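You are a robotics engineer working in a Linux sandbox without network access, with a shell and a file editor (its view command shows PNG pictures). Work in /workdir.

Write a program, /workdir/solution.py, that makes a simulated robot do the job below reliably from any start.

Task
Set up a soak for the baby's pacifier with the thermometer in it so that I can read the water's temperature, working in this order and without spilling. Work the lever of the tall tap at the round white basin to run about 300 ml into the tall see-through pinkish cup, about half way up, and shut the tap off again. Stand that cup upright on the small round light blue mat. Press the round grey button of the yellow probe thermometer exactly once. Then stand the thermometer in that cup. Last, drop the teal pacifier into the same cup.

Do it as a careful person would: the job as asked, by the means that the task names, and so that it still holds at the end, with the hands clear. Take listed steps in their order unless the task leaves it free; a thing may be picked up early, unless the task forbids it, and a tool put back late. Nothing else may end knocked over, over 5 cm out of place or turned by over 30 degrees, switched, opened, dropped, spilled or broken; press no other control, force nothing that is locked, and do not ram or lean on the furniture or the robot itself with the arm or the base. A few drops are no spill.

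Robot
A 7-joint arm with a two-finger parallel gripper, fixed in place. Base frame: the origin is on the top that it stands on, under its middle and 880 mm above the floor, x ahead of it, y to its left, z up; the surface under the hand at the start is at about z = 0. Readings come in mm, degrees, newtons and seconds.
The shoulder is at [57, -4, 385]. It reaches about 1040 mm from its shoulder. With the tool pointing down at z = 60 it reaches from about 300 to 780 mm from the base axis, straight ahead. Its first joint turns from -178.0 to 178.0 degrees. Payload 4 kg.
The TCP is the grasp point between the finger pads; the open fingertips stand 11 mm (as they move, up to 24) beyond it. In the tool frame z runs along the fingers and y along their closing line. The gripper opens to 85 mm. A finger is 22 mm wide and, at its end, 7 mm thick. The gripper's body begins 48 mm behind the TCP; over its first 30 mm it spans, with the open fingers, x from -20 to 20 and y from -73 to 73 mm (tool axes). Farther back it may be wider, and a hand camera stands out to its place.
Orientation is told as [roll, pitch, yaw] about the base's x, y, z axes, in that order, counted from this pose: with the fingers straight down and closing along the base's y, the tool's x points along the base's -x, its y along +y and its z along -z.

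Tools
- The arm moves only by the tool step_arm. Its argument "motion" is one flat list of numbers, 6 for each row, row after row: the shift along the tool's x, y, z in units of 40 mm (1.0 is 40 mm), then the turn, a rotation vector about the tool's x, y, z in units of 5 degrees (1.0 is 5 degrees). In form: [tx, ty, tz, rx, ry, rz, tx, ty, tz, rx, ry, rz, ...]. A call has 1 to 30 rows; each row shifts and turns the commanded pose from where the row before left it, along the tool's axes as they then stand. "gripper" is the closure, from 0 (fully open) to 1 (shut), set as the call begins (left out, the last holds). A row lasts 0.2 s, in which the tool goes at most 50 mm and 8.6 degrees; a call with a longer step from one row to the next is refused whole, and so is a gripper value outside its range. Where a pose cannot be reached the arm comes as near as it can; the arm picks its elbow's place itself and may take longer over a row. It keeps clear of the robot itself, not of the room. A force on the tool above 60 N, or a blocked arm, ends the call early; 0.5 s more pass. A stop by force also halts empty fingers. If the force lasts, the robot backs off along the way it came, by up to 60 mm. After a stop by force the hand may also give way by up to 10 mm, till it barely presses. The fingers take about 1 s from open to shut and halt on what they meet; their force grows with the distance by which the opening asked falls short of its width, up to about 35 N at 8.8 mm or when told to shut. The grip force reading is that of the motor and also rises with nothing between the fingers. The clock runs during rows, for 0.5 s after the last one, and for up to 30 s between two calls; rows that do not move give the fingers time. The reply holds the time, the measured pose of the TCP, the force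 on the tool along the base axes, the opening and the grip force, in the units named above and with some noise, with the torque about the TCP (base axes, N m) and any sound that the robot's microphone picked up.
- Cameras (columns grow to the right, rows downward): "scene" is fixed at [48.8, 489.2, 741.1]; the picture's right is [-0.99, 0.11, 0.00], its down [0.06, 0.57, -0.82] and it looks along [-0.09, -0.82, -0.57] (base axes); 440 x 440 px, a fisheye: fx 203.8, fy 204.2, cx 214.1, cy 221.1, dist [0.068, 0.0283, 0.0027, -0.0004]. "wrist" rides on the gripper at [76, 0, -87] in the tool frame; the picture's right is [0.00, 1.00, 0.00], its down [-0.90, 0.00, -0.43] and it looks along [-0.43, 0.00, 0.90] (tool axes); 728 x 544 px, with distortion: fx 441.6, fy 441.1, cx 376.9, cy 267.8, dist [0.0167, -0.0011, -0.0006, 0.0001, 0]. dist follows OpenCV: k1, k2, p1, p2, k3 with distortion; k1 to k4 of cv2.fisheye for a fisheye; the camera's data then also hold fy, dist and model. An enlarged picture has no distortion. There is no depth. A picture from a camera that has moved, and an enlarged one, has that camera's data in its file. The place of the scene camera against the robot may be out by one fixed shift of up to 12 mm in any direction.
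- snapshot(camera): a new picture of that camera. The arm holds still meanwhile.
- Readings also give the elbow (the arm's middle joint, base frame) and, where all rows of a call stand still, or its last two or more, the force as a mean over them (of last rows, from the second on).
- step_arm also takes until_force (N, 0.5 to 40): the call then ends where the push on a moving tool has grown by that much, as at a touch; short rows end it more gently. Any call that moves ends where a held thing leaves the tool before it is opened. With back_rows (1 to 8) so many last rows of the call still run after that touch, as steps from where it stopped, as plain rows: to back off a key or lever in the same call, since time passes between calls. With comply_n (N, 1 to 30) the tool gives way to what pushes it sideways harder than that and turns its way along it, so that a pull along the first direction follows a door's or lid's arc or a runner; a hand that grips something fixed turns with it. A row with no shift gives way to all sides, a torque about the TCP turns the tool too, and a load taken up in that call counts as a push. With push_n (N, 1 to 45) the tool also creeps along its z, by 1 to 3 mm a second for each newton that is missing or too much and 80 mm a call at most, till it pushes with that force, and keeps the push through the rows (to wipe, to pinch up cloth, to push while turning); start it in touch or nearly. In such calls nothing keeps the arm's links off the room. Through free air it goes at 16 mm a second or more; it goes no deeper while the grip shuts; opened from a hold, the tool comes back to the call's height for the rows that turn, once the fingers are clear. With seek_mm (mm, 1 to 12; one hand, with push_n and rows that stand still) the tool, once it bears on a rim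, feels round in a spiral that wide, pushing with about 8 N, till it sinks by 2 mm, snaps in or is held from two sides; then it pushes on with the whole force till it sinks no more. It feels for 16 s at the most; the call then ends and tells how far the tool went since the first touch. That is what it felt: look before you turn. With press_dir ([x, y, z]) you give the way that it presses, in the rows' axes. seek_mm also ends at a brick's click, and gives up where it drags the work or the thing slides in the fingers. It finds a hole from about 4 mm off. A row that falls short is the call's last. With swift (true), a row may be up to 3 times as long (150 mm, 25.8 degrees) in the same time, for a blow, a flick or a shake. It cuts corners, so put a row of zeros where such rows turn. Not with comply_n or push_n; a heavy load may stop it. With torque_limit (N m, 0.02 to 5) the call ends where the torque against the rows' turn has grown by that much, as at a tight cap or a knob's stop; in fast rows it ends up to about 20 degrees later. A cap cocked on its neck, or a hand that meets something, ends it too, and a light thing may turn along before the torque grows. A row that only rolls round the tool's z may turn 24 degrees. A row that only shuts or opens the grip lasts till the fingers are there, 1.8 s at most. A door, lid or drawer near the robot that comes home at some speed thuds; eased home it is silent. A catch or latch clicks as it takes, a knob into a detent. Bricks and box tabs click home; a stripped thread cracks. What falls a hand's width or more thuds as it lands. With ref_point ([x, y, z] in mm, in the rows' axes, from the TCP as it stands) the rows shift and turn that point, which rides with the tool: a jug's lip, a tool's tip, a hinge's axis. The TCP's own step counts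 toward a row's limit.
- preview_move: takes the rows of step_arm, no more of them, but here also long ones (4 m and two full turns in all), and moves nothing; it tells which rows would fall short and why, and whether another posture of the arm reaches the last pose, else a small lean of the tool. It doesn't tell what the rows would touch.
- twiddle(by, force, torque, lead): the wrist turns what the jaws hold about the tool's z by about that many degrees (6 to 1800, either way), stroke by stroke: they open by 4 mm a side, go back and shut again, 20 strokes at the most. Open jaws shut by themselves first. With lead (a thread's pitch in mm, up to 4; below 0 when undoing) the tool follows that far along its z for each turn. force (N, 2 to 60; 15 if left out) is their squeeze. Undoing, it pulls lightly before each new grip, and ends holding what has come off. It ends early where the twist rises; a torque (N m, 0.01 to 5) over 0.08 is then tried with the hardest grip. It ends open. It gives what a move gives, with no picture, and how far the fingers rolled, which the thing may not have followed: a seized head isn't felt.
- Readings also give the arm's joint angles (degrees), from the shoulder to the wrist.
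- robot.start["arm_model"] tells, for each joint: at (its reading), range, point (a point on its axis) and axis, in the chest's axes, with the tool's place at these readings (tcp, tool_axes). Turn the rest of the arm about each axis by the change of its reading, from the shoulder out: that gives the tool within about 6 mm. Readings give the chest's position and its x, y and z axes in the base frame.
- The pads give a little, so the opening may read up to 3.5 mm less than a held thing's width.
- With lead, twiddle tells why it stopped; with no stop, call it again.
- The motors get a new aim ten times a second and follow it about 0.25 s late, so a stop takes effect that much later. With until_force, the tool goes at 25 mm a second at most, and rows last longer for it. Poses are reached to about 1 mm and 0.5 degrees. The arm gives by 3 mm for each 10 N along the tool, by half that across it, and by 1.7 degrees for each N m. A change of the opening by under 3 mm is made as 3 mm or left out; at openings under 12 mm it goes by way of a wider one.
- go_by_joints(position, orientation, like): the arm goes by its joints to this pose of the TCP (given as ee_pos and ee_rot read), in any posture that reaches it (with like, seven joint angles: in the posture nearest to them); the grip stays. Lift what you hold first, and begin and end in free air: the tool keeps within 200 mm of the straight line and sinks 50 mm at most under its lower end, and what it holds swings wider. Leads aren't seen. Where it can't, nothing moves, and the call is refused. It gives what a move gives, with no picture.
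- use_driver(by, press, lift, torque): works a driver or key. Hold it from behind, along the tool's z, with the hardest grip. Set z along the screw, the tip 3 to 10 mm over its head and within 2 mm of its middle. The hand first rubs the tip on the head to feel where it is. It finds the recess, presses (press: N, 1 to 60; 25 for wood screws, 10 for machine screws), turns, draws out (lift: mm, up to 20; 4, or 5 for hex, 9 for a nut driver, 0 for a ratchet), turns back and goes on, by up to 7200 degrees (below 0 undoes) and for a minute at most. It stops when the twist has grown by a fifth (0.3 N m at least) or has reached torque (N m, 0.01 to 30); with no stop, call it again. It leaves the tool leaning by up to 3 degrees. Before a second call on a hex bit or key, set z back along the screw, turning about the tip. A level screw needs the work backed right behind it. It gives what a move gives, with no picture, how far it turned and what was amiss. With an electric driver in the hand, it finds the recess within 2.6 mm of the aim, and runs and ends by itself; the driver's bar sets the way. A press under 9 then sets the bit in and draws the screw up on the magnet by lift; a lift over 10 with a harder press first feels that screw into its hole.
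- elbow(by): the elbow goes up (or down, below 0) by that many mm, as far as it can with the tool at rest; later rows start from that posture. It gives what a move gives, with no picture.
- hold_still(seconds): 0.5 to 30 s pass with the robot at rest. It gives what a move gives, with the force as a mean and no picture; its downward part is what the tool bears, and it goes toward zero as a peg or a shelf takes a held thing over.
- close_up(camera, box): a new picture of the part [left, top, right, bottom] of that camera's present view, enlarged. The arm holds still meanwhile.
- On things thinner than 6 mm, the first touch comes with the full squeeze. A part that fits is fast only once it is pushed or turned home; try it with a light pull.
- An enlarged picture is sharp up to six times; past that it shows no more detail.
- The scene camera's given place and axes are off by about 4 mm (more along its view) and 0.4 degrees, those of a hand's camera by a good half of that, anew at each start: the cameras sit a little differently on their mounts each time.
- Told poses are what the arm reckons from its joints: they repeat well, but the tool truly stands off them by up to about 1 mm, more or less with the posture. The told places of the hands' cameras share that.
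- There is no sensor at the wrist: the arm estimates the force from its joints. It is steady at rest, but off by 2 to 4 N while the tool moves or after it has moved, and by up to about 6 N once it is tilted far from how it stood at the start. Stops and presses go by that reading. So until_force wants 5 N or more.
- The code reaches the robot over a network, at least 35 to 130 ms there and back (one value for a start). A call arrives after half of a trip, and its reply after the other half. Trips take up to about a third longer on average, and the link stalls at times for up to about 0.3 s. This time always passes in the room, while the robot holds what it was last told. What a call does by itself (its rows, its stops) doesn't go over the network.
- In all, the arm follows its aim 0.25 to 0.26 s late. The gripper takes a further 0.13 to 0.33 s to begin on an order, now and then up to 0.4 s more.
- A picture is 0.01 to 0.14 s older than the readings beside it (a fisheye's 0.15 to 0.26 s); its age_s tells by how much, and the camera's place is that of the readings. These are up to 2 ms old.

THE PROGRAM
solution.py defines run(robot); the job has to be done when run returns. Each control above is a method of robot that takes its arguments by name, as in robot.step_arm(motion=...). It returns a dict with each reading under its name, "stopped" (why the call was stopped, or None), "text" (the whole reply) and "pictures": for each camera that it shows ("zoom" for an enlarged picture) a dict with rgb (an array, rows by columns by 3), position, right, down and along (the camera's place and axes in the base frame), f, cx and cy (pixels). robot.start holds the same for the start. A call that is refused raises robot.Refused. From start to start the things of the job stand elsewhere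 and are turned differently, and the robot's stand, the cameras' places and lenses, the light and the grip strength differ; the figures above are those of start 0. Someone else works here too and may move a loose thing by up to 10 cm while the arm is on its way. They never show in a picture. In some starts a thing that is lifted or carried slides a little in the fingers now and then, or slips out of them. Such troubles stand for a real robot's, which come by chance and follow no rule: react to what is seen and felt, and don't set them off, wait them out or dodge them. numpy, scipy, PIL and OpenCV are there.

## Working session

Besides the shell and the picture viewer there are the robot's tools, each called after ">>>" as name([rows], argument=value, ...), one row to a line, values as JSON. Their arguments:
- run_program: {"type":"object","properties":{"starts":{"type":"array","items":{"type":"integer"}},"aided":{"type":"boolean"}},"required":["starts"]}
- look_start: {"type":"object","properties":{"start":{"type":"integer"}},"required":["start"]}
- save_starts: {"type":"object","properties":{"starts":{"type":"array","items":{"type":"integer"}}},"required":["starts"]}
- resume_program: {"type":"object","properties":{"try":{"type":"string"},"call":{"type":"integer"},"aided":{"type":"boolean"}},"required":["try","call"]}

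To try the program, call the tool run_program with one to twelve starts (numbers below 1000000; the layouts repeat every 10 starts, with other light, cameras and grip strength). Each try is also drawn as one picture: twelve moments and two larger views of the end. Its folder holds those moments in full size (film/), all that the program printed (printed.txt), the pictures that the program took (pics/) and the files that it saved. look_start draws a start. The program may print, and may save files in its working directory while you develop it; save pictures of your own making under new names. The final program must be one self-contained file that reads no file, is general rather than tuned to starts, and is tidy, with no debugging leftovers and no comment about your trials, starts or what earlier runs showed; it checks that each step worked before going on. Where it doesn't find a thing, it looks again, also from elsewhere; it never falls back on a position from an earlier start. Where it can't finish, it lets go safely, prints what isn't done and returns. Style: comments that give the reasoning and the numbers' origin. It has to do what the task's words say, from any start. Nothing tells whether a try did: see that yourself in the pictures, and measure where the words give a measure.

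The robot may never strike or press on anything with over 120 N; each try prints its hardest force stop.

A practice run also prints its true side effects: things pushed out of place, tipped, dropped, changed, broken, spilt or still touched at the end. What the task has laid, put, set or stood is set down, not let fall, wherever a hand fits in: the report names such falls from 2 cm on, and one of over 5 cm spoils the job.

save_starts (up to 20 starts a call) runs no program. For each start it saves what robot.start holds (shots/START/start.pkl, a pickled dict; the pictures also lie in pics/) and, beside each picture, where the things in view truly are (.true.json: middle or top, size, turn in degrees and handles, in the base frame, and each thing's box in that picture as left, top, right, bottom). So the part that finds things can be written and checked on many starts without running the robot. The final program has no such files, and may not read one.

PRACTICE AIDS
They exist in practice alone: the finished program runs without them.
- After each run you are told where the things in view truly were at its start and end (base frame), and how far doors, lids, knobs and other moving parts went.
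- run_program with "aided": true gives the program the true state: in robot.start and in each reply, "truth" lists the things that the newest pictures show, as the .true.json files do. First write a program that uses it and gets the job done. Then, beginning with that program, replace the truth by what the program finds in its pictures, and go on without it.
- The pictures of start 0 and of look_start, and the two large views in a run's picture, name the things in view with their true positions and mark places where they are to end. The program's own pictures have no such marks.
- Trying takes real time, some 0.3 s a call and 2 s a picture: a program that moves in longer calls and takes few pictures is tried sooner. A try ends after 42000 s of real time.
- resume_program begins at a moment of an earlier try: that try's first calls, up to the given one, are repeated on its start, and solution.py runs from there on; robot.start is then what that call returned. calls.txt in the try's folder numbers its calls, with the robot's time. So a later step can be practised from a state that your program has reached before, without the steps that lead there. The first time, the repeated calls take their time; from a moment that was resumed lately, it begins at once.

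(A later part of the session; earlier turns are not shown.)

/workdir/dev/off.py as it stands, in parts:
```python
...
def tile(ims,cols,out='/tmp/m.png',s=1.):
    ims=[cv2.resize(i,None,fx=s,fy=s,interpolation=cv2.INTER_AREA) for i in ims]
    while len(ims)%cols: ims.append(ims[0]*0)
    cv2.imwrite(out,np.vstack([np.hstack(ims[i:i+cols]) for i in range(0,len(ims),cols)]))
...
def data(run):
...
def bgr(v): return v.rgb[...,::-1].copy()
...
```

```bash
cd /workdir; cat src/c_view.py src/d_find.py
```

```text
# ---------------------------------------------------------------- pictures

class View:
    """A wrist picture without distortion, in colours that do not depend on the light.

    Its three images are NaN where the fingers hide the view.
    """

    def __init__(self, picture, arm):
        self.eye = picture["position"] + arm.axes @ arm.camera_shift
        self.axes = np.column_stack([picture["right"], picture["down"], picture["along"]])
        self.lens = np.array([[picture["f"], 0, picture["cx"]],
                              [0, picture.get("fy", picture["f"]), picture["cy"]], [0, 0, 1]])
        self.size = picture["rgb"].shape[1::-1]
        maps = cv2.initUndistortRectifyMap(self.lens, np.array(picture.get("dist", np.zeros(5))),
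                                           None, self.lens, self.size, cv2.CV_32FC1)
        rgb = cv2.remap(cv2.GaussianBlur(np.float32(picture["rgb"]), (0, 0), 0.6), *maps,
                        cv2.INTER_LINEAR, borderValue=(np.nan,) * 3)
        self.unmasked = np.log(rgb.mean(axis=2) + 12)
        rgb[self.hand_mask(arm)] = np.nan
        # Logarithms turn shade into an offset. The brighter, colourless part of any picture here
        # is white tile or basin, which gives the colour of the light.
        log = np.log(rgb + 12)
        seen = log[::3, ::3].reshape(-1, 3)
        seen = seen[(seen.max(axis=1) < np.log(262)) & (np.ptp(seen, axis=1) < 0.3)]
        bright = seen[seen.mean(axis=1) >= np.median(seen.mean(axis=1))]
        red, green, blue = np.moveaxis(log - np.median(bright, axis=0), -1, 0)
        self.light = (red + green + blue) / 3
        self.red = red - green    # above 0 toward red, below 0 toward teal
        self.blue = blue - green  # above 0 toward blue, below 0 toward yellow
        self.yellow = -self.blue - np.maximum(self.red, 0)  # leaves out wood and the brown floor

    def hand_mask(self, arm):
        """Where the fingers are: their outline in the tool frame, 2 mm too wide for mounting play."""
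        mask = np.zeros(self.size[::-1], np.uint8)
        tip, half = finger_reach(arm.opening), arm.opening / 2
        for side in (-1, 1):
            pad = itertools.product((-12, 12), (half - 2, half + 9), (tip, tip - 42))
            link = [(x, half + y, tip - back) for x in (-12, 9)
                    for y, back in ((9, 14), (15, 32), (-2, 42), (18, 50))]
            knuckle = [(x, y, z) for x in (-20, 19) for y, z in
                       ((half - 1, tip - 44), (half + 16, tip - 46), (14, -58), (70, -62))]
            for part in (list(pad), link, knuckle):
                corners = arm.position + (np.array(part) * [1, side, 1]) @ arm.axes.T
                cv2.fillConvexPoly(mask, cv2.convexHull(np.int32(self.project(corners))), 1)
        return mask > 0

    def project(self, points):
        local = (points - self.eye) @ self.axes @ self.lens.T
        return np.clip(local[..., :2] / np.maximum(local[..., 2:], 1.0), -5000, 5000)

    def rays(self, pixels):
        """Directions through pixels, scaled to 1 along the view."""
        pixels = np.concatenate([pixels, np.ones_like(pixels)[..., :1]], axis=-1)
        return pixels @ (self.axes @ np.linalg.inv(self.lens)).T

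    def on_plane(self, pixels, z):
        rays = self.rays(pixels)
        return self.eye + rays * (z - self.eye[2]) / np.minimum(rays[..., 2:], -1e-3)

    def sample(self, image, points):
        """Values of one of this view's images where it shows these points; NaN where it does not."""
        pixels = self.project(points).reshape(-1, 2)
        padded = np.zeros((-(-len(pixels) // 1024) * 1024, 2), np.float32)  # remap wants short rows
        padded[:len(pixels)] = pixels
        values = cv2.remap(image, padded.reshape(-1, 1024, 2), None, cv2.INTER_LINEAR,
                           borderValue=np.nan)
        return values.ravel()[:len(pixels)].reshape(points.shape[:-1])


def blur(image, sigma):
    """A Gaussian mean that leaves NaNs out."""
    known = np.isfinite(image)
    weight = cv2.GaussianBlur(np.float32(known), (0, 0), sigma)
    return cv2.GaussianBlur(np.where(known, image, 0), (0, 0), sigma) / np.maximum(weight, 1e-3)


def edge_points(views):
    """Points in space on the edges that five pictures show: one, and two pairs on either side of it.

    Level planes are swept from the floor up; an edge lies on the plane on which the pictures agree.
    Of each pair the better match counts, as an edge may be hidden from one side.
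    """
    first = views[0]
    details = [np.float32(v.light - blur(v.light, 3)) for v in views]  # without the moving shadows
    detail = np.nan_to_num(details[0])
    slope = np.hypot(*np.gradient(cv2.GaussianBlur(first.light, (0, 0), 1.0)))
    rows, columns = np.nonzero(slope[::2, ::2] > 0.012)
    rows, columns = 2 * rows, 2 * columns
    # Even steps in 1/distance are even steps in the picture: about half a pixel each.
    heights = first.eye[2] - 1 / np.linspace(1 / 1500, 1 / max(first.eye[2] - 270, 170), 160)
    costs = np.empty((len(heights), len(rows)), np.float32)
    to_rays = first.axes @ np.linalg.inv(first.lens)
    for k, z in enumerate(heights):
        mismatch = []
        for view, other in zip(views[1:], details[1:]):
            plane = np.eye(3) + np.outer(first.eye - view.eye, UP) / (z - first.eye[2])
            warped = cv2.warpPerspective(other, view.lens @ view.axes.T @ plane @ to_rays, first.size,
                                         flags=cv2.INTER_LINEAR | cv2.WARP_INVERSE_MAP, borderValue=np.nan)
            hidden = np.isnan(warped)
            warped[hidden] = -detail[hidden]
            unlike = cv2.blur((warped - detail) ** 2, (7, 7))[rows, columns]
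            mismatch.append(unlike / (cv2.blur(warped ** 2 + detail ** 2, (7, 7))[rows, columns] + 1e-5))
        costs[k] = np.minimum(*mismatch[:2]) + np.minimum(*mismatch[2:])
    best, lowest = costs.argmin(axis=0), costs.min(axis=0)
    rival = np.where(np.abs(np.arange(len(heights))[:, None] - best) > 6, costs, 4).min(axis=0)
    sure = (lowest < 0.3) & (rival > 1.5 * lowest + 0.12)
    points = first.on_plane(np.c_[columns, rows][sure], heights[best[sure], None])
    # A false match stands alone, a true one among its neighbours along the edge.
    company = cKDTree(points).query_ball_point(points, 9.0, return_length=True)
    return points[(points[:, 2] > 12) & (company >= 8)]

# ---------------------------------------------------------------- finding things
# Each finder returns what it found and a score of up to 1: the share of the thing's outline that
# the picture bears out.

ROUND = heading(np.arange(0, 360, 7.5))


def contrast(view, image, points, outward, width, full):
    """Mean over an outline of how much `image` is higher inside it; `full` is a clear step."""
    inside, outside = (view.sample(image, points + side * width * outward) for side in (-1, 1))
    return np.nan_to_num(np.tanh((inside - outside) / full)).mean(axis=-1)


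def climb(score, start, spans):
    """Best parameters near `start`: a grid round the best so far, finer in each round.

    The first span is a length. Outlines are probed half that wide, and 1.5 mm at the last.
    """
    best, spans = np.array(start, float), np.array(spans, float)
    grid = np.array(list(itertools.product((0, -0.5, 0.5, -1, 1), repeat=len(best))))
    while True:
        trials = best + grid * spans
        scores = score(trials, max(spans[0] / 2, 1.5))
        best = trials[np.argmax(scores)]
        if spans[0] < 0.6:
            return best, scores.max()
        spans *= 0.6


def search(view, score, step, near=None):
    """Best place (x, y) on the counter for a round thing, anywhere in reach or `near` a point."""
    middle, half = (np.zeros(2), 1100) if near is None else (near[:2], 140)
    ticks = np.arange(-half, half, step)
    places = middle + np.stack(np.meshgrid(ticks, ticks), -1).reshape(-1, 2)
    pixels = view.project(raised(places, 0)[:, 0])
    places = places[np.all((pixels > 0) & (pixels < view.size), axis=1)
                    & (level_distance(places, middle) < half)]
    if not len(places):
        return middle, 0.0
    scores = np.concatenate([score(part, step) for part in np.array_split(places, len(places) // 4000 + 1)])
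    fits = []
    for _ in range(3):
        fits.append(climb(score, places[np.argmax(scores)], [step, step]))
        scores[level_distance(places, fits[-1][0]) < 40] = -1
    return max(fits, key=lambda fit: fit[1])


def raised(places, z):
    """Rows of (x, y, ...) as points at a height, shaped to have an outline added."""
    return np.c_[places[:, :2], np.full(len(places), z)][:, None]


def camera_shift(views, arm):
    """How far the camera sits from its told place (tool frame), by where the open fingers show.

    The last view is from the arm's present pose. The brightest of all leaves only the fingers dark.
    """
    dark = -np.fmax.reduce([view.unmasked for view in views])
    half, tip = arm.opening / 2, finger_reach(arm.opening)
    edges = [((8.3, half + 1.5, tip), (8.3, half + 6, tip), (0.8, 0, 0.6)),  # from, to, outward
             ((6, half, tip), (-7, half, tip), (0, -1, 0)),
             ((-11.3, half, tip - 5), (-11.3, half, tip - 30), (0, -1, 0))]
    points = np.vstack([np.linspace(a, b, 10) for a, b, _ in edges])
    outward = np.repeat([edge[2] for edge in edges], 10, axis=0)
    points, outward = (np.vstack([v, v * [1, -1, 1]]) for v in (points, outward))

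    def score(shifts, width):
        seen = arm.position + (points - shifts[:, None]) @ arm.axes.T
        return contrast(views[-1], dark, seen, outward @ arm.axes.T, width / 3, 1.0)

    return climb(score, np.zeros(3), [6, 6, 6])


def find_drain(view):
    """The drain: a dark disc on a plain white floor, with the basin's rim round it."""
    light = blur(view.light, 1.5)

    def score(places, width):
        middle = raised(places, BASIN_FLOOR)
        dark = contrast(view, -light, middle + DRAIN_R * ROUND[::2], ROUND[::2], max(width, 3), 0.25)
        floor = view.sample(light, middle + np.vstack([r * ROUND[::2] for r in (32, 48)]))
        plain = np.nan_to_num(np.exp(-floor.std(axis=1) / 0.15))
        return dark * plain

    place, strength = search(view, score, 7)
    rim = [view.sample(light, at_height(place, BASIN_HEIGHT) + (BASIN_R + d) * ROUND) for d in (-8, 0, 8)]
    marked = np.mean(np.ptp(rim, axis=0) > 0.05)
    return at_height(place, 0), strength * min(1.0, 2 * marked)


def tap_outline(view, frames):
    """Outline of the tap and its upright lever, for rows of the basin's (x, y, azimuth)."""
    rods = TAP_TUBES[1:] + [([LEVER_PIVOT + 25 * UP, LEVER_PIVOT + (LEVER_LENGTH - 5) * UP], LEVER_R)]
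    lines = [polyline(corners, 10.0) for corners, _ in rods]
    radii = np.concatenate([np.full(len(line), rod[1]) for line, rod in zip(lines, rods)])
    axes = Rotation.from_euler("z", frames[:, 2:], degrees=True).as_matrix().transpose(0, 2, 1)
    middle = raised(frames, 0) + np.vstack(lines) @ axes
    side = np.cross(np.vstack([np.gradient(line, axis=0) for line in lines]) @ axes, middle - view.eye)
    side /= np.linalg.norm(side, axis=-1, keepdims=True)
    side = np.concatenate([side, -side], axis=1)
    return np.tile(middle, (1, 2, 1)) + np.tile(radii, 2)[:, None] * side, side


def fit_basin(views, start, spans):
    """The basin's frame, from the drain and the tap, which are both darker than what is behind."""
    def score(frames, width):
        drain = raised(frames, BASIN_FLOOR) + DRAIN_R * ROUND
        return np.mean([0.7 * contrast(v, -v.light, *tap_outline(v, frames), width, 0.2)
                        + 0.3 * contrast(v, -v.light, drain, ROUND, width, 0.3) for v in views], axis=0)

    frame, strength = climb(score, start, spans)
    return Basin(*frame), strength


def find_basin(view, drain):
    """Try the tap on all sides of the drain, then fit the whole."""
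    frames = np.c_[np.tile(drain[:2], (360, 1)), np.arange(-180, 180)]
    scores = contrast(view, -view.light, *tap_outline(view, frames), 6, 0.2)
    return fit_basin([view], frames[np.argmax(scores)], [8, 8, 2])


def cup_outline(view, feet, axes=np.eye(3)):
    """The cup's silhouette: its foot where the wall faces the camera, elsewhere its rim."""
    outward, up = ROUND @ np.swapaxes(axes, -1, -2), axes[..., None, :, 2]
    foot = feet + CUP_FOOT_R * outward
    normal = outward - up * (CUP_RIM_R - CUP_FOOT_R) / CUP_HEIGHT
    facing = np.sum(normal * (view.eye - foot), axis=-1, keepdims=True) > 0
    return np.where(facing, foot, feet + CUP_RIM_R * outward + CUP_HEIGHT * up), outward


def pinkness(view):
    """The cup tints all behind it by about 0.08. Teal and yellow must not pass for its surround."""
    return np.maximum(blur(view.red + view.blue, 1.5), -0.04) + 0 * view.light


def find_cup(view, near=None, foot_z=0.0):
    """Middle of the upright cup's foot."""
    pink = pinkness(view)

    def score(places, width):
        return contrast(view, pink, *cup_outline(view, raised(places, foot_z)), max(width, 2.5), 0.04)

    place, strength = search(view, score, 8, near)
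    return at_height(place, foot_z), strength


def find_mat(view, near=None):
    """Middle of the mat's top: a disc of a light blue-green, paler than the teal things."""
    pale_teal = np.exp(-((view.red + 0.33) / 0.22) ** 2)

    def score(places, width):
        middle = raised(places, MAT_HEIGHT)
        filled = np.nan_to_num(view.sample(pale_teal, middle + 20 * ROUND[::4])).mean(axis=1)
        return filled * contrast(view, pale_teal, middle + MAT_R * ROUND, ROUND, width, 0.3)

    place, strength = search(view, score, 8, near)
    return at_height(place, MAT_HEIGHT), strength


def blobs(view, mask, z, smallest, largest):
    """The mask's patches of a given area (mm2), each as its pixels' points on the level z."""
    labels, _ = ndimage.label(mask)
    for number, box in enumerate(ndimage.find_objects(labels), 1):
        rows, columns = np.nonzero(labels[box] == number)
        points = view.on_plane(np.c_[columns + box[1].start, rows + box[0].start], z)
        depth = (points - view.eye) @ view.axes[:, 2]
        area = np.sum((depth / view.lens[0, 0]) ** 2 * depth / (view.eye[2] - z))
        if smallest < area < largest:
            yield points


def thermometer_score(view, origins, axes, width):
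    """How well the thermometer fits, for rows of its middle and its axes (along, across, up)."""
    def place(points):
        return origins[:, None] + np.asarray(points, float) @ axes.transpose(0, 2, 1)

    # The body's outline, but for where the display lies across it.
    side = [((u, v * BODY_HALF_WIDTH, 0), (0, v, 0)) for u in (-80, -72, -64, -56, -48, -17, -10) for v in (-1, 1)]
    side += [((u, v, 0), (d, 0, 0)) for u, d in zip(BODY_ENDS, (-1, 1)) for v in (-9, -5, 5, 9)]
    points, outward = place([s[0] for s in side]), place([s[1] for s in side]) - origins[:, None]
    facing = np.sum(outward * (view.eye - points), axis=-1, keepdims=True) > 0
    points = points + np.where(facing, -5, 5) * axes[:, None, :, 2]
    body = contrast(view, view.yellow, points, outward, width, 0.3)
    outward = ROUND[::4] @ axes.transpose(0, 2, 1)
    button = contrast(view, -view.yellow, place([BUTTON - 2 * UP]) + BUTTON_R * outward, outward, min(width, 3), 0.3)
    rod = place([(u, 0, 0) for u in range(5, 80, 8)])
    probe = np.minimum(*(contrast(view, -view.light, rod + 3 * across, across, 3, 0.2)
                         for across in (axes[:, None, :, 1], -axes[:, None, :, 1])))
    return 0.7 * body + 0.2 * button + 0.1 * probe


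def find_thermometer(view):
    """The lying thermometer's middle, and the azimuth toward its tip."""
    def score(rows, width):  # rows hold the middle of the yellow body, which the pictures fix best
        axes = Rotation.from_euler("z", rows[:, 2:], degrees=True).as_matrix()
        return thermometer_score(view, raised(rows, 7)[:, 0] - np.mean(BODY_ENDS) * axes[..., 0], axes, width)

    fits = [(np.zeros(3), 0.0)]
    for points in blobs(view, view.yellow > 0.35, 12, 400, 3500):
        # The patch is the longer part of the body, up to the display, or the whole body.
        middle = points.mean(axis=0)
        rows = np.array([[*(middle + shift * heading(a))[:2], a] for a in range(0, 360, 10) for shift in (0, 9, 18)])
        fits.append(climb(score, rows[np.argmax(score(rows, 5))], [8, 8, 8]))
    row, strength = max(fits, key=lambda fit: fit[1])
    return (at_height(row, 7) - np.mean(BODY_ENDS) * heading(row[2]), row[2]), strength


def find_pacifier(view):
    """The bulb of the pacifier's teat and the middle of its shield: cream next to strong teal."""
    teal = blur(view.red, 1.0) + 0 * view.light < -0.45
    cream = (blur(view.blue, 1.0) < -0.16) & (view.red > -0.1)
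    fits = [(None, 0.0)]
    for bulb in blobs(view, cream, BULB_HEIGHT, 70, 450):
        middle = bulb.mean(axis=0)
        for shield in blobs(view, teal, 9, 150, 1400):
            touching = cKDTree(view.project(shield)).query(view.project(bulb))[0].min() < 4
            if touching and np.ptp(shield, axis=0).max() < 55:
                rim = contrast(view, -view.blue, middle + BULB_R * ROUND, ROUND, 4, 0.15)
                fits.append(((middle, shield.mean(axis=0)), rim))
    return max(fits, key=lambda fit: fit[1])


def water_level(view, foot):
    """Height of the water above the cup's foot: its surface is a disc darker and bluer than the cup."""
    wet = -blur(view.red, 1.0) * 3 - view.light

    def score(levels, width):
        radii = cup_radius(levels[:, :1, None]) - CUP_WALL
        return contrast(view, wet, foot + levels[:, :1, None] * UP + radii * ROUND, ROUND, width, 0.3)

    levels = np.arange(CUP_FLOOR, CUP_HEIGHT)[:, None]
    level, strength = climb(score, levels[np.argmax(score(levels, 2.5))], [3])
    return level[0], strength
```

```bash
cd /workdir; cat dev/off.py; cat dev/t10.py; cat dev/t9.py; cat dev/e2.py dev/mk2.py; cat dev/t13.py dev/t14.py dev/t15.py; ls runs; cat dev/lib0.py | head -120
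```

```text
import glob,os,pickle,json,time,sys
for _f in sorted(glob.glob('/workdir/src/[a-x]_*.py')): exec(compile(open(_f).read(),_f,'exec'))
np.set_printoptions(precision=1,suppress=True,linewidth=160)
class FakeArm:
    camera_shift=np.zeros(3)
    def __init__(s,d,w=85.):
        C=np.column_stack([d['right'],d['down'],d['along']])
        CAMR=np.array([[0,1,0],[-.9021,0,-.4316],[-.4316,0,.9021]]).T
        s.axes=C@CAMR.T; s.position=np.array(d['position'])-s.axes@CAMERA_AT; s.opening=w
def mk(d,w=85.):
    v=View(d,FakeArm(d,w)); v.rgb=d['rgb']; return v
def loadv(f,w=85.):
    d=json.load(open(f[:-4]+'.json')); d['rgb']=cv2.imread(f)[...,::-1].copy(); return mk(d,w)
def start(i): return pickle.load(open(f'/workdir/shots/{i}/start.pkl','rb'))
def tile(ims,cols,out='/tmp/m.png',s=1.):
    ims=[cv2.resize(i,None,fx=s,fy=s,interpolation=cv2.INTER_AREA) for i in ims]
    while len(ims)%cols: ims.append(ims[0]*0)
    cv2.imwrite(out,np.vstack([np.hstack(ims[i:i+cols]) for i in range(0,len(ims),cols)]))
def g8(x,lo,hi): return cv2.cvtColor(np.uint8(np.clip(np.nan_to_num((x-lo)/(hi-lo)),0,1)*255),cv2.COLOR_GRAY2BGR)
def dots(im,uv,col=(0,0,255),r=1):
    for p in np.reshape(uv,(-1,2)):
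        if np.all(np.abs(p)<5000): cv2.circle(im,(int(round(p[0]*16)),int(round(p[1]*16))),int(r*16),col,-1,cv2.LINE_AA,4)
LAY={0:(0,0),1:(0,100),2:(-45,0),3:(45,50),4:(0,0),5:(45,0),6:(0,100),7:(45,0),8:(0,100),9:(0,0)}
def true_basin(i):
    a,s=LAY[i%10]; p=turn(UP,a)@[900-s,-230,0]; return Basin(p[0],p[1],a)
class FR:
    Refused=RuntimeError
    def __init__(s,i): s.start=start(i)
class A0: camera_shift=np.zeros(3)
CAL=[True]
def data(run):
    i,pics=pickle.load(open(glob.glob(f'/workdir/runs/{run}/data.pkl')[0],'rb')); out={}
    for tag,d,p,ax,w,truth in pics:
        d['rgb']=cv2.imdecode(d['rgb'],1); a=A0(); a.position,a.axes,a.opening=p,ax,w
        
        v=View(d,a); v.arm=a; v.rgb=d['rgb']; v.truth={t['name']:t for t in truth or []}; out.setdefault(tag,[]).append(v)
    if CAL[0]:
        vs=out['survey']+out['basin']+out['scanB'][:1]; sh=camera_shift(vs,vs[-1].arm)[0]
        for v in sum(out.values(),[]): v.eye=v.eye+v.arm.axes@sh
    return i,out
def bgr(v): return v.rgb[...,::-1].copy()
RUNS=['014_start%d'%k for k in (10,1,2,3,14,5,6,17,8,9)]
TT=pickle.load(open('/workdir/dev/T.pkl','rb'))
def crop(v,im,P,half,out=240):
    u,w=v.project(np.array(P,float)); h=half*441/np.linalg.norm(v.eye-P)
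    M=np.array([[out/2/h,0,out/2-u*out/2/h],[0,out/2/h,out/2-w*out/2/h]]); return cv2.warpAffine(im,M,(out,out),flags=cv2.INTER_CUBIC)
exec(open('/workdir/dev/off.py').read())
def paci(v):
    f,s=find_pacifier(v); return (np.zeros(3) if f is None else f[0]),s
def thermo(v):
    f,s=find_thermometer(v); return f[0],s
for name,fn,tag in (('measuring cup',find_cup,'cup'),('drip mat',find_mat,'mat'),('probe thermometer',thermo,'thermo'),('pacifier',paci,'paci')):
  print(name); t=time.time()
  for r in RUNS:
    i,D=data(r); P=np.array(TT[i%10][name]); out=[]
    for v in [D['survey'][-1],D['basin'][0],D['scanA'][0],D['scanA'][3],D['scanB'][0],D['scanB'][2],D['tap'][0]]:
        p,s=fn(v); d=level_distance(p,P); out.append(('%3.0f/%.2f'%(d,s) if d<25 else '  x/%.2f'%s))
    p,s=fn(D[tag][0]); print('%2d'%i,' '.join(out),'|',(p-P)[:2],'%.2f'%s)
  print(time.time()-t)
exec(open('/workdir/dev/off.py').read())
np.set_printoptions(precision=1,suppress=True)
for r in RUNS:
    i,D=data(r); b=true_basin(i); t=time.time(); out=[]
    for v in D['survey']+D['basin']+[D['scanA'][0]]+D['lever']+D['thermo']:
        p,s=find_drain(v); out.append('%4.0f/%.2f'%(level_distance(p,b.origin),s))
    v=D['basin'][0]; f,s=find_basin(v,find_drain(v)[0]); f2,s2=fit_basin([v]+D['tap'],[*f.origin[:2],f.azimuth],[5,5,1.5])
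    print(i,' '.join(out),'|',b.from_base(f.origin)[:2],'%.2f %.2f'%(f.azimuth-b.azimuth,s),b.from_base(f2.origin)[:2],'%.2f %.2f'%(f2.azimuth-b.azimuth,s2),'t%.0f'%(time.time()-t))

import pickle, json, time
LAY={0:(0,0),1:(0,100),2:(-45,0),3:(45,50),4:(0,0),5:(45,0),6:(0,100),7:(45,0),8:(0,100),9:(0,0)}
STARTS=__STARTS__
def run(robot):
    room=Room(); arm=Arm(robot,room)
    i=min(STARTS,key=lambda k:np.linalg.norm(np.array(STARTS[k][0])-arm.position)); T={k:np.array(v) for k,v in STARTS[i][1].items()}
    a,s=LAY[i%10]; p=turn(UP,a)@[900-s,-230,0]; basin=Basin(p[0],p[1],a)
    tag=['']; pics=[]
    def look():
        r=robot.snapshot(camera='wrist'); print('PIC',tag[0],arm.reply['time_s'],arm.joints.round().tolist())
        d=dict(r['pictures']['wrist']); d['rgb']=cv2.imencode('.png',d['rgb'])[1]
        pics.append((tag[0],d,arm.position,arm.axes,arm.opening,r.get('truth')))
        return View(r['pictures']['wrist'],arm)
    arm.look=look
    try:
        az=azimuth_of(arm.position-arm.model.points[1])
        side=np.sign(arm.joints[6])
        azb=azimuth_of(basin.origin)
        tag[0]='survey'
        for d in (0,50*np.sign(azb-az)):
            arm.swing(np.array([az+d,-3,0,85,0,83,160*side])); look()
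            if abs(azb-az)<22: break
        room.set_basin(basin)
        tag[0]='basin'; arm.look_at(basin.origin+150*UP,600,35)
        tag[0]='scanB'; arm.scan(basin.to_base([-270,-120,0]),520)
        if i%10==0:
            tag[0]='shelf'; arm.look_at(basin.to_base([-320,-280,480]),450,70,a-50);arm.look_at(basin.to_base([-320,-280,480]),450,70,a-85)
        tag[0]='scanA'; arm.scan(basin.to_base([-400,150,0]),560)
        room.floor=0
        room.set('cup',T['measuring cup']*[1,1,0]+lathe([(36,0),(50,135)]))
        tag[0]='thermo'; arm.look_at(T['probe thermometer'],280,0)
        tag[0]='mat'; arm.look_at(T['drip mat'],280)
        tag[0]='paci'; arm.look_at(T['pacifier'],300)
        tag[0]='cup'; arm.look_at(T['measuring cup'],380,15)
        tag[0]='tap'; arm.look_at(basin.to_base([0,-160,220]),420,50,a-50)
        tag[0]='lever'; arm.look_at(basin.to_base(LEVER_PIVOT+50*UP),240,40,a-25)
    finally:
        pickle.dump((i,pics),open('data.pkl','wb'))
import pickle,glob
S=pickle.load(open('/workdir/dev/S.pkl','rb'))
names=['measuring cup','drip mat','probe thermometer','pacifier','probe thermometer start button']
T={l:{} for l in range(10)}
for i in S:
    for n in names:
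        if n in S[i][1]: T[i%10][n]=S[i][1][n]
D={i:(S[i][0],T[i%10]) for i in S}
pickle.dump(T,open('/workdir/dev/T.pkl','wb'))
src=''.join(open(f).read() for f in sorted(glob.glob('/workdir/src/[a-c]_*.py')))
open('/workdir/solution.py','w').write(src+open('/workdir/dev/e2.py').read().replace('__STARTS__',repr(D)))
exec(open('/workdir/dev/off.py').read())
from scipy.optimize import minimize
V=[]
for r in RUNS:
    i,D=data(r); b=true_basin(i)
    for tag in ('survey','basin','tap','lever','scanB'):
        v=D[tag][-1 if tag=='survey' else 0]; v.dark=-v.light; v.red=v.blue=v.yellow=v.unmasked=v.rgb=v.light=None; V.append((b,v,tag))
def rod(a,c,r,w,tags):
    s=0
    for b,v,tag in V:
        if tag not in tags: continue
        line=b.to_base(np.linspace(a,c,10)); side=np.cross(line[-1]-line[0],line-v.eye); side/=np.linalg.norm(side,axis=1,keepdims=True); side=np.vstack([side,-side])
        s+=contrast(v,v.dark,np.tile(line,(2,1))+r*side,side,w,.4)
    return s/len(tags)/10
def opt(f,x):
    x=np.array(x,float)
    for w in (3,1.5): 
        r=minimize(lambda p:-f(p,w),x,method='Nelder-Mead',options=dict(initial_simplex=np.vstack([x,x+np.eye(len(x))*w*.7]),xatol=.05,fatol=1e-4)); x=r.x
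    return x,-r.fun

T=('basin','tap','lever')
print('lever',opt(lambda p,w:rod((p[0],-250,160),(p[1],-250,215),p[2],w,T),[-36,-39,6]))
T=('basin','tap')
print('spout',opt(lambda p,w:rod((0,p[0],352),(0,p[0],332),p[1],w,T),[-70,11]))
for tags in (('survey',),('basin',),('scanB',),('survey','basin','scanB')):
  for z in (8,12,16): print(tags,z,opt(lambda p,w:np.mean([contrast(v,v.dark,b.to_base([p[0],p[1],z])+p[2]*ROUND,ROUND,w,.5) for b,v,tag in V if tag in tags]),[0,0,21]))
exec(open('/workdir/dev/off.py').read())
ims=[]
for r in RUNS[:5]:
    i,D=data(r); b=true_basin(i)
    v=D['lever'][0]
    if i==10: print([t for n,t in v.truth.items() if 'tap' in n])
    P=b.to_base(LEVER_PIVOT+[0,0,55])
    for v in (D['lever'][0],D['basin'][0]):
      for im in (g8(v.light,-1.3,0),g8(blur(v.blue,1),-.2,.05)):
        im=crop(v,im,P,55,300); k=150/(55*441/np.linalg.norm(v.eye-P)); dots(im,(v.project(b.to_base(polyline([LEVER_PIVOT,LEVER_PIVOT+89*UP],10)))-v.project(P))*k+150,r=1.5); ims.append(im)
tile([ims[4*a+c] for c in range(4) for a in range(5)],5)
exec(open('/workdir/dev/off.py').read())
rows=[[] for _ in range(3)]
for f,w in (('010_start0/pics/027',36),('010_start0/pics/041',42),('010_start0/pics/045',42),('010_start0/pics/048',42),('010_start0/pics/062',42),('011_start0/pics/063',42)):
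    v=loadv(f'runs/{f}_wrist.png',w); foot,s=find_cup(v,np.array([900,-300.]),12); h,s2=water_level(v,foot); print(foot,s,h,s2,water_volume(h))
    P=foot+68*UP; k=150/(90*441/np.linalg.norm(v.eye-P))
    for j,im in enumerate((bgr(v),g8(v.red,-.2,.2),g8(pinkness(v),-.15,.25))):
        im=crop(v,im,P,90,300)
        if j==1: dots(im,(v.project(foot+h*UP+(cup_radius(h)-1.5)*ROUND)-v.project(P))*k+150)
        if j==2: dots(im,(v.project(cup_outline(v,foot)[0])-v.project(P))*k+150)
        rows[j].append(im)
tile(sum(rows,[]),6)
002_start3
003_start0
004_start0
005_start0
006_start0
007_start0
008_start0
009_start0
010_start0
011_start0
012_start0
013_start1
013_start13
014_start1
014_start10
014_start14
014_start17
014_start2
014_start3
014_start5
014_start6
014_start8
014_start9
import numpy as np, cv2, pickle, json, os
from scipy.spatial.transform import Rotation as Rot
R0=np.diag([-1.,1.,-1.])
def unit(v):
    v=np.asarray(v,float); return v/np.linalg.norm(v)
def rpy2R(r): return Rot.from_euler('xyz',r,degrees=True).as_matrix()@R0
def R2rpy(R): return Rot.from_matrix(R@R0).as_euler('xyz',degrees=True).tolist()
CAMP=np.array([76.,0,-87]); CAMR=np.array([[0,1,0],[-.9021,0,-.4316],[-.4316,0,.9021]]).T
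def look_pose(cam,target,down=(0,0,-1)):
    a=unit(np.subtract(target,cam)); r=unit(np.cross(down,a)); d=np.cross(a,r)
    R=np.column_stack([r,d,a])@CAMR.T
    R=Rot.from_matrix(R).as_matrix()
    return np.asarray(cam,float)-R@CAMP,R
class Arm:
    def __init__(s,robot):
        s.r=robot; s.last=robot.start; s.sync()
    def sync(s):
        s.p=np.array(s.last['ee_pos'],float); s.R=rpy2R(s.last['ee_rot'])
    def rows(s,p,R,mm=45,deg=8):
        dv=Rot.from_matrix(s.R.T@R).as_rotvec(degrees=True)
        n=int(max(1,np.ceil(np.linalg.norm(p-s.p)/mm),np.ceil(np.linalg.norm(dv)/deg)))
        out=[];Rk=s.R.copy();dR=Rot.from_rotvec(dv/n,degrees=True).as_matrix()
        for k in range(n):
            out.append(list(Rk.T@(p-s.p)/n/40)+list(dv/n/5)); Rk=Rk@dR
        return out
    def move(s,p,R=None,mm=45,deg=8,**kw):
        p=np.array(p,float); R=s.R if R is None else R
        rows=s.rows(p,R,mm,deg)
        for i in range(0,len(rows),30):
            s.last=s.r.step_arm(motion=[float(x) for r in rows[i:i+30] for x in r],**kw)
            if s.last['stopped']:
                print('STOP',s.last['stopped']); break
        s.sync()
        err=np.linalg.norm(s.p-p)
        print('move',np.round(p),np.round(R2rpy(R)),'err %.1f'%err,s.last['joint angles'],s.last['ft_force'],s.last['time_s'])
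        return s.last
    def snap(s,cam='wrist'):
        return s.r.snapshot(camera=cam)
class Kin:
    def __init__(s,start):
        m=start['arm_model']; s.q0=np.array(m['at']); s.lim=np.array(m['range'])
        C=np.array(start['chest axes']).T; c=np.array(start['chest position'])
        s.pt=np.array(m['point'])@C.T+c; s.ax=np.array([unit(a) for a in m['axis']])@C.T
        s.tcp=C@np.array(m['tcp'])+c; s.R=Rot.from_matrix(C@np.array(m['tool_axes']).T).as_matrix()
    def fk(s,q):
        R=np.eye(3);t=np.zeros(3);P=[];A=[]
        for i in range(7):
            P.append(R@s.pt[i]+t);A.append(R@s.ax[i])
            Ri=cv2.Rodrigues(s.ax[i]*np.radians(q[i]-s.q0[i]))[0]
            t=t+R@(s.pt[i]-Ri@s.pt[i]);R=R@Ri
        return R@s.tcp+t,R@s.R,np.array(P),np.array(A)
    def ik(s,p,R,q,it=60,pref=None):
        q=np.array(q,float)
        for _ in range(it):
            pk,Rk,P,A=s.fk(q)
            e=np.r_[(p-pk)/300,cv2.Rodrigues(R@Rk.T)[0].ravel()]
            if np.linalg.norm(e)<1e-3 and pref is None: break
            J=np.vstack([np.cross(A,pk-P).T/300,A.T])
            Ji=J.T@np.linalg.inv(J@J.T+1e-3*np.eye(6))
            dq=np.degrees(Ji@e)
            if pref is not None: dq+=(np.eye(7)-Ji@J)@(pref-q)*.2
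            q=np.clip(q+dq/max(1,np.abs(dq).max()/15),s.lim[:,0],s.lim[:,1])
        pk,Rk,_,_=s.fk(q)
        return q,np.linalg.norm(pk-p),np.degrees(np.linalg.norm(cv2.Rodrigues(R@Rk.T)[0]))
class Cam:
    def __init__(s,d):
        s.rgb=d.get('rgb'); s.p=np.array(d['position'],float)
        s.R=np.column_stack([d['right'],d['down'],d['along']]); s.R=Rot.from_matrix(s.R).as_matrix()
        s.K=np.array([[d['f'],0,d['cx']],[0,d.get('fy',d['f']),d['cy']],[0,0,1.]]); s.D=np.array(d.get('dist',[0,0,0,0,0]),float)
    def rays(s,uv):
        n=cv2.undistortPoints(np.asarray(uv,float).reshape(-1,1,2),s.K,s.D).reshape(-1,2)
        d=np.c_[n,np.ones(len(n))]@s.R.T
        return d/np.linalg.norm(d,axis=1,keepdims=True)
    def proj(s,P):
        c=(np.asarray(P,float).reshape(-1,3)-s.p)@s.R
        return cv2.projectPoints(c,np.zeros(3),np.zeros(3),s.K,s.D)[0].reshape(-1,2)
    def plane(s,uv,z):
        d=s.rays(uv); return s.p+d*((z-s.p[2])/d[:,2])[:,None]
def load(f):
    d=json.load(open(f[:-4]+'.json')); d['rgb']=cv2.imread(f)[...,::-1].copy(); return Cam(d)
def tri(obs):
    A=np.zeros((3,3));b=np.zeros(3)
    for c,uv in obs:
        d=c.rays([uv])[0];M=np.eye(3)-np.outer(d,d);A+=M;b+=M@c.p
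    P=np.linalg.solve(A,b)
    return P,[float(np.round(np.linalg.norm(c.proj(P)[0]-uv),1)) for c,uv in obs]
def toolR(az,tilt,lean=0.,roll=0.):
    a,t=np.radians([az,tilt])
    z=np.array([np.sin(t)*np.cos(a),np.sin(t)*np.sin(a),-np.cos(t)]);x=np.array([np.cos(t)*np.cos(a),np.cos(t)*np.sin(a),np.sin(t)])
    R=np.column_stack([x,np.cross(z,x),z])
    return Rot.from_rotvec(np.array([np.cos(a),np.sin(a),0])*lean,degrees=True).as_matrix()@R@Rot.from_rotvec([0,0,roll],degrees=True).as_matrix()
def hv(az): return np.array([np.cos(np.radians(az)),np.sin(np.radians(az)),0.])
UP=np.array([0,0,1.])
def grip(a,w,n=3):
    a.last=a.r.step_arm(motion=[0.]*6*n,gripper=float(np.clip(1-w/85,0,1))); a.sync()
    print('grip',w,'->',a.last['width'],a.last['grasp_force'],a.last['ft_force'],a.last['ft_torque'],a.last['time_s'])
def tr(a,*names):
    r=a.snap()
    for t in r.get('truth',[]):
        if any(n in t['name'] for n in names): print('   TRUE',{k:v for k,v in t.items() if k not in('box','size','moves','shut_open','axis')})
    return r
np.set_printoptions(precision=1,suppress=True)
def arc(a,piv,axis,deg,n,hold=0,back=None,**kw):
    rows=[];p0,R0_=a.p.copy(),a.R.copy()
    seq=[deg*(k+1)/n for k in range(n)]+[deg]*hold
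    if back is not None: seq+=[deg+(back-deg)*(k+1)/n for k in range(n)]
    p,R=p0,R0_
    for d in seq:
        Q=Rot.from_rotvec(np.array(axis,float)*d,degrees=True).as_matrix()
        p1,R1=piv+Q@(p0-piv),Q@R0_
        rows+=list(R.T@(p1-p)/40)+list(Rot.from_matrix(R.T@R1).as_rotvec(degrees=True)/5);p,R=p1,R1
    a.last=a.r.step_arm(motion=[float(x) for x in rows],**kw);a.sync()
    print('arc',deg,a.p,a.last['ft_force'],a.last['ft_torque'],a.last['width'],a.last['time_s'],a.last['stopped'],[l for l in a.last['text'].split('\n')[11:]])
def cup_pose(c,az,tilt=38,side=1):
    return np.array(c,float)+side*44.5*hv(az+90)+[0,0,127],toolR(az,tilt,-side*5.7)
def zoom(a,P,half):
    c=Cam(a.snap()['pictures']['wrist']); u,v=c.proj(P)[0]
    h=half*441/np.linalg.norm(c.p-P)
    a.r.close_up(camera='wrist',box=[int(max(0,u-h*1.33)),int(max(0,v-h)),int(min(727,u+h*1.33)),int(min(543,v+h))])
def gj(a,p,R,like):
```

```bash
cd /workdir; cat > dev/t16.py <<'E'
exec(open('/workdir/dev/off.py').read())
i,D=data('014_start10')
print({k:len(v) for k,v in D.items()})
tile([bgr(D[k][j]) for k,j in (('survey',-1),('basin',0),('scanB',0),('scanA',0),('shelf',0),('shelf',1),('tap',0),('lever',0),('cup',0))],3,s=.75)
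E
python3 dev/t16.py; python3 dev/t10.py
```

```text
{'survey': 1, 'basin': 1, 'scanB': 5, 'shelf': 2, 'scanA': 5, 'thermo': 1, 'mat': 1, 'paci': 1, 'cup': 1, 'tap': 1, 'lever': 1}
measuring cup
10   1/0.68   3/0.40   1/0.75   1/0.75   1/0.38   2/0.37   x/0.13 | [0.3 0.3] 0.87
 1   4/0.67   2/0.52   6/0.32   6/0.34   3/0.36   3/0.35   x/0.12 | [-0.3  1.8] 0.89
 2   6/0.74   x/0.13   1/0.78   2/0.82   3/0.39   3/0.38   x/0.11 | [ 0.3 -1.2] 0.89
 3   1/0.78   1/0.47   1/0.28   x/0.28   3/0.37   2/0.36   x/0.12 | [ 0.  -1.1] 0.84
14   2/0.64   4/0.30   2/0.32   3/0.31   3/0.37   3/0.36   x/0.13 | [0.4 0.1] 0.89
 5   x/0.23   x/0.14   2/0.73   2/0.76   x/0.22   x/0.22   x/0.11 | [-1.1 -0.7] 0.92
 6   4/0.60   5/0.46   7/0.32   7/0.33   6/0.36   6/0.36   x/0.11 | [1.  2.1] 0.82
17   3/0.69   x/0.19   2/0.74   2/0.46   3/0.37   1/0.36   x/0.17 | [-0.7 -0.2] 0.84
 8   2/0.62   x/0.16   1/0.57   0/0.56   x/0.31   x/0.23   x/0.14 | [1.  1.7] 0.89
 9   2/0.76   x/0.14   2/0.76   3/0.57   5/0.37   6/0.36   x/0.13 | [0.3 0.1] 0.90
23.05837345123291
drip mat
10   2/0.61   x/0.03   2/0.68   2/0.67   x/0.11   x/0.21   x/0.00 | [ 0.  -0.3] 0.76
 1   4/0.75   3/0.71   5/0.80   5/0.80   1/0.22   1/0.73   x/0.00 | [-0.1  2. ] 0.81
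 2   2/0.79   1/0.84   2/0.85   2/0.85   1/0.43   1/0.79   x/0.00 | [-0.9  0.1] 0.89
 3   2/0.87   1/0.82   1/0.89   1/0.91   2/0.85   1/0.85   x/0.00 | [ 0.4 -1.7] 0.88
14   1/0.69   x/0.01   2/0.70   2/0.70   x/0.10   x/0.23   x/0.03 | [ 0.3 -1.1] 0.77
 5   5/0.80   1/0.80   3/0.86   3/0.87   1/0.85   1/0.85   x/0.00 | [-1.2  0.1] 0.89
 6   5/0.67   2/0.39   4/0.70   4/0.72   x/0.07   x/0.16   x/0.00 | [0.4 0.9] 0.74
17   4/0.81   2/0.83   3/0.84   3/0.84   2/0.70   2/0.85   x/0.01 | [-1.3  0.2] 0.88
 8   3/0.77   1/0.78   0/0.82   1/0.78   x/0.26   2/0.56   x/0.01 | [1.2 0.8] 0.88
 9   4/0.80   2/0.87   4/0.86   4/0.87   2/0.80   2/0.86   x/0.01 | [-1.2  0. ] 0.89
19.603372812271118
probe thermometer
10   x/0.38   x/0.44   2/0.58   3/0.73   x/0.16   x/0.14   x/0.00 | [-0.3  1.2] 0.79
 1   x/0.27   x/0.34   4/0.61   6/0.55   x/0.18   x/0.13   x/0.00 | [-0.3  1.4] 0.79
 2   x/0.39   x/0.38   x/0.28   x/0.00   x/0.15   x/0.15   x/0.00 | [-0.3 -0.4] 0.86
 3   x/0.27   x/0.33   2/0.80   2/0.83   x/0.20   x/0.17   x/0.00 | [-0.7 -2.2] 0.93
14   x/0.36   x/0.47   1/0.66   1/0.70   x/0.15   x/0.00   x/0.00 | [ 0.9 -0.6] 0.76
 5   x/0.00   x/0.38   1/0.67   1/0.69   x/0.00   x/0.16   x/0.00 | [-1.1 -1.3] 0.80
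 6   x/0.18   x/0.36   5/0.68   5/0.65   x/0.19   x/0.20   x/0.00 | [0.7 2. ] 0.81
17   3/0.50   x/0.38   1/0.73   1/0.73   x/0.00   x/0.18   x/0.00 | [-0.3 -1.1] 0.92
 8   x/0.38   x/0.00   1/0.75   1/0.72   x/0.17   x/0.00   x/0.00 | [0.6 0.1] 0.80
 9   x/0.42   x/0.41   x/0.30   x/0.31   x/0.18   x/0.19   x/0.00 | [0.4 1.1] 0.85
15.05505895614624
pacifier
10  10/0.76  11/0.86   8/0.82   8/0.77  11/0.89  11/0.89   x/0.00 | [  0.8 -10.2] 0.88
 1  14/0.81  10/0.92  12/0.87  13/0.86   x/0.00   x/0.00   x/0.00 | [-9.   4.1] 0.91
 2  10/0.86   x/0.00   9/0.93   8/0.92   x/0.00   x/0.00   x/0.00 | [ 8.4 -3.8] 0.94
 3   x/0.00   x/0.00   x/0.00   x/0.00   8/0.93   x/0.00   x/0.00 | [ 8.6 -1.2] 0.92
14  10/0.69  10/0.79   9/0.49   x/0.00   8/0.89   8/0.87  11/0.83 | [7.5 5.3] 0.92
 5  13/0.86   x/0.00   9/0.91  10/0.88  10/0.93  10/0.93   x/0.00 | [8.5 3.3] 0.94
 6   8/0.80  10/0.89  12/0.84  12/0.82   9/0.88   9/0.89   x/0.00 | [3.1 9.2] 0.88
17   x/0.00  11/0.89  11/0.82  12/0.82   9/0.92   9/0.91  11/0.91 | [-3.7  8.4] 0.95
 8  10/0.84   9/0.87   8/0.74   9/0.73  10/0.93  10/0.92   x/0.00 | [-5.4 -6.9] 0.93
 9   x/0.00   x/0.00  16/0.80  16/0.65  12/0.94  13/0.92  18/0.49 | [2.9 9.7] 0.96
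15.622159004211426
```

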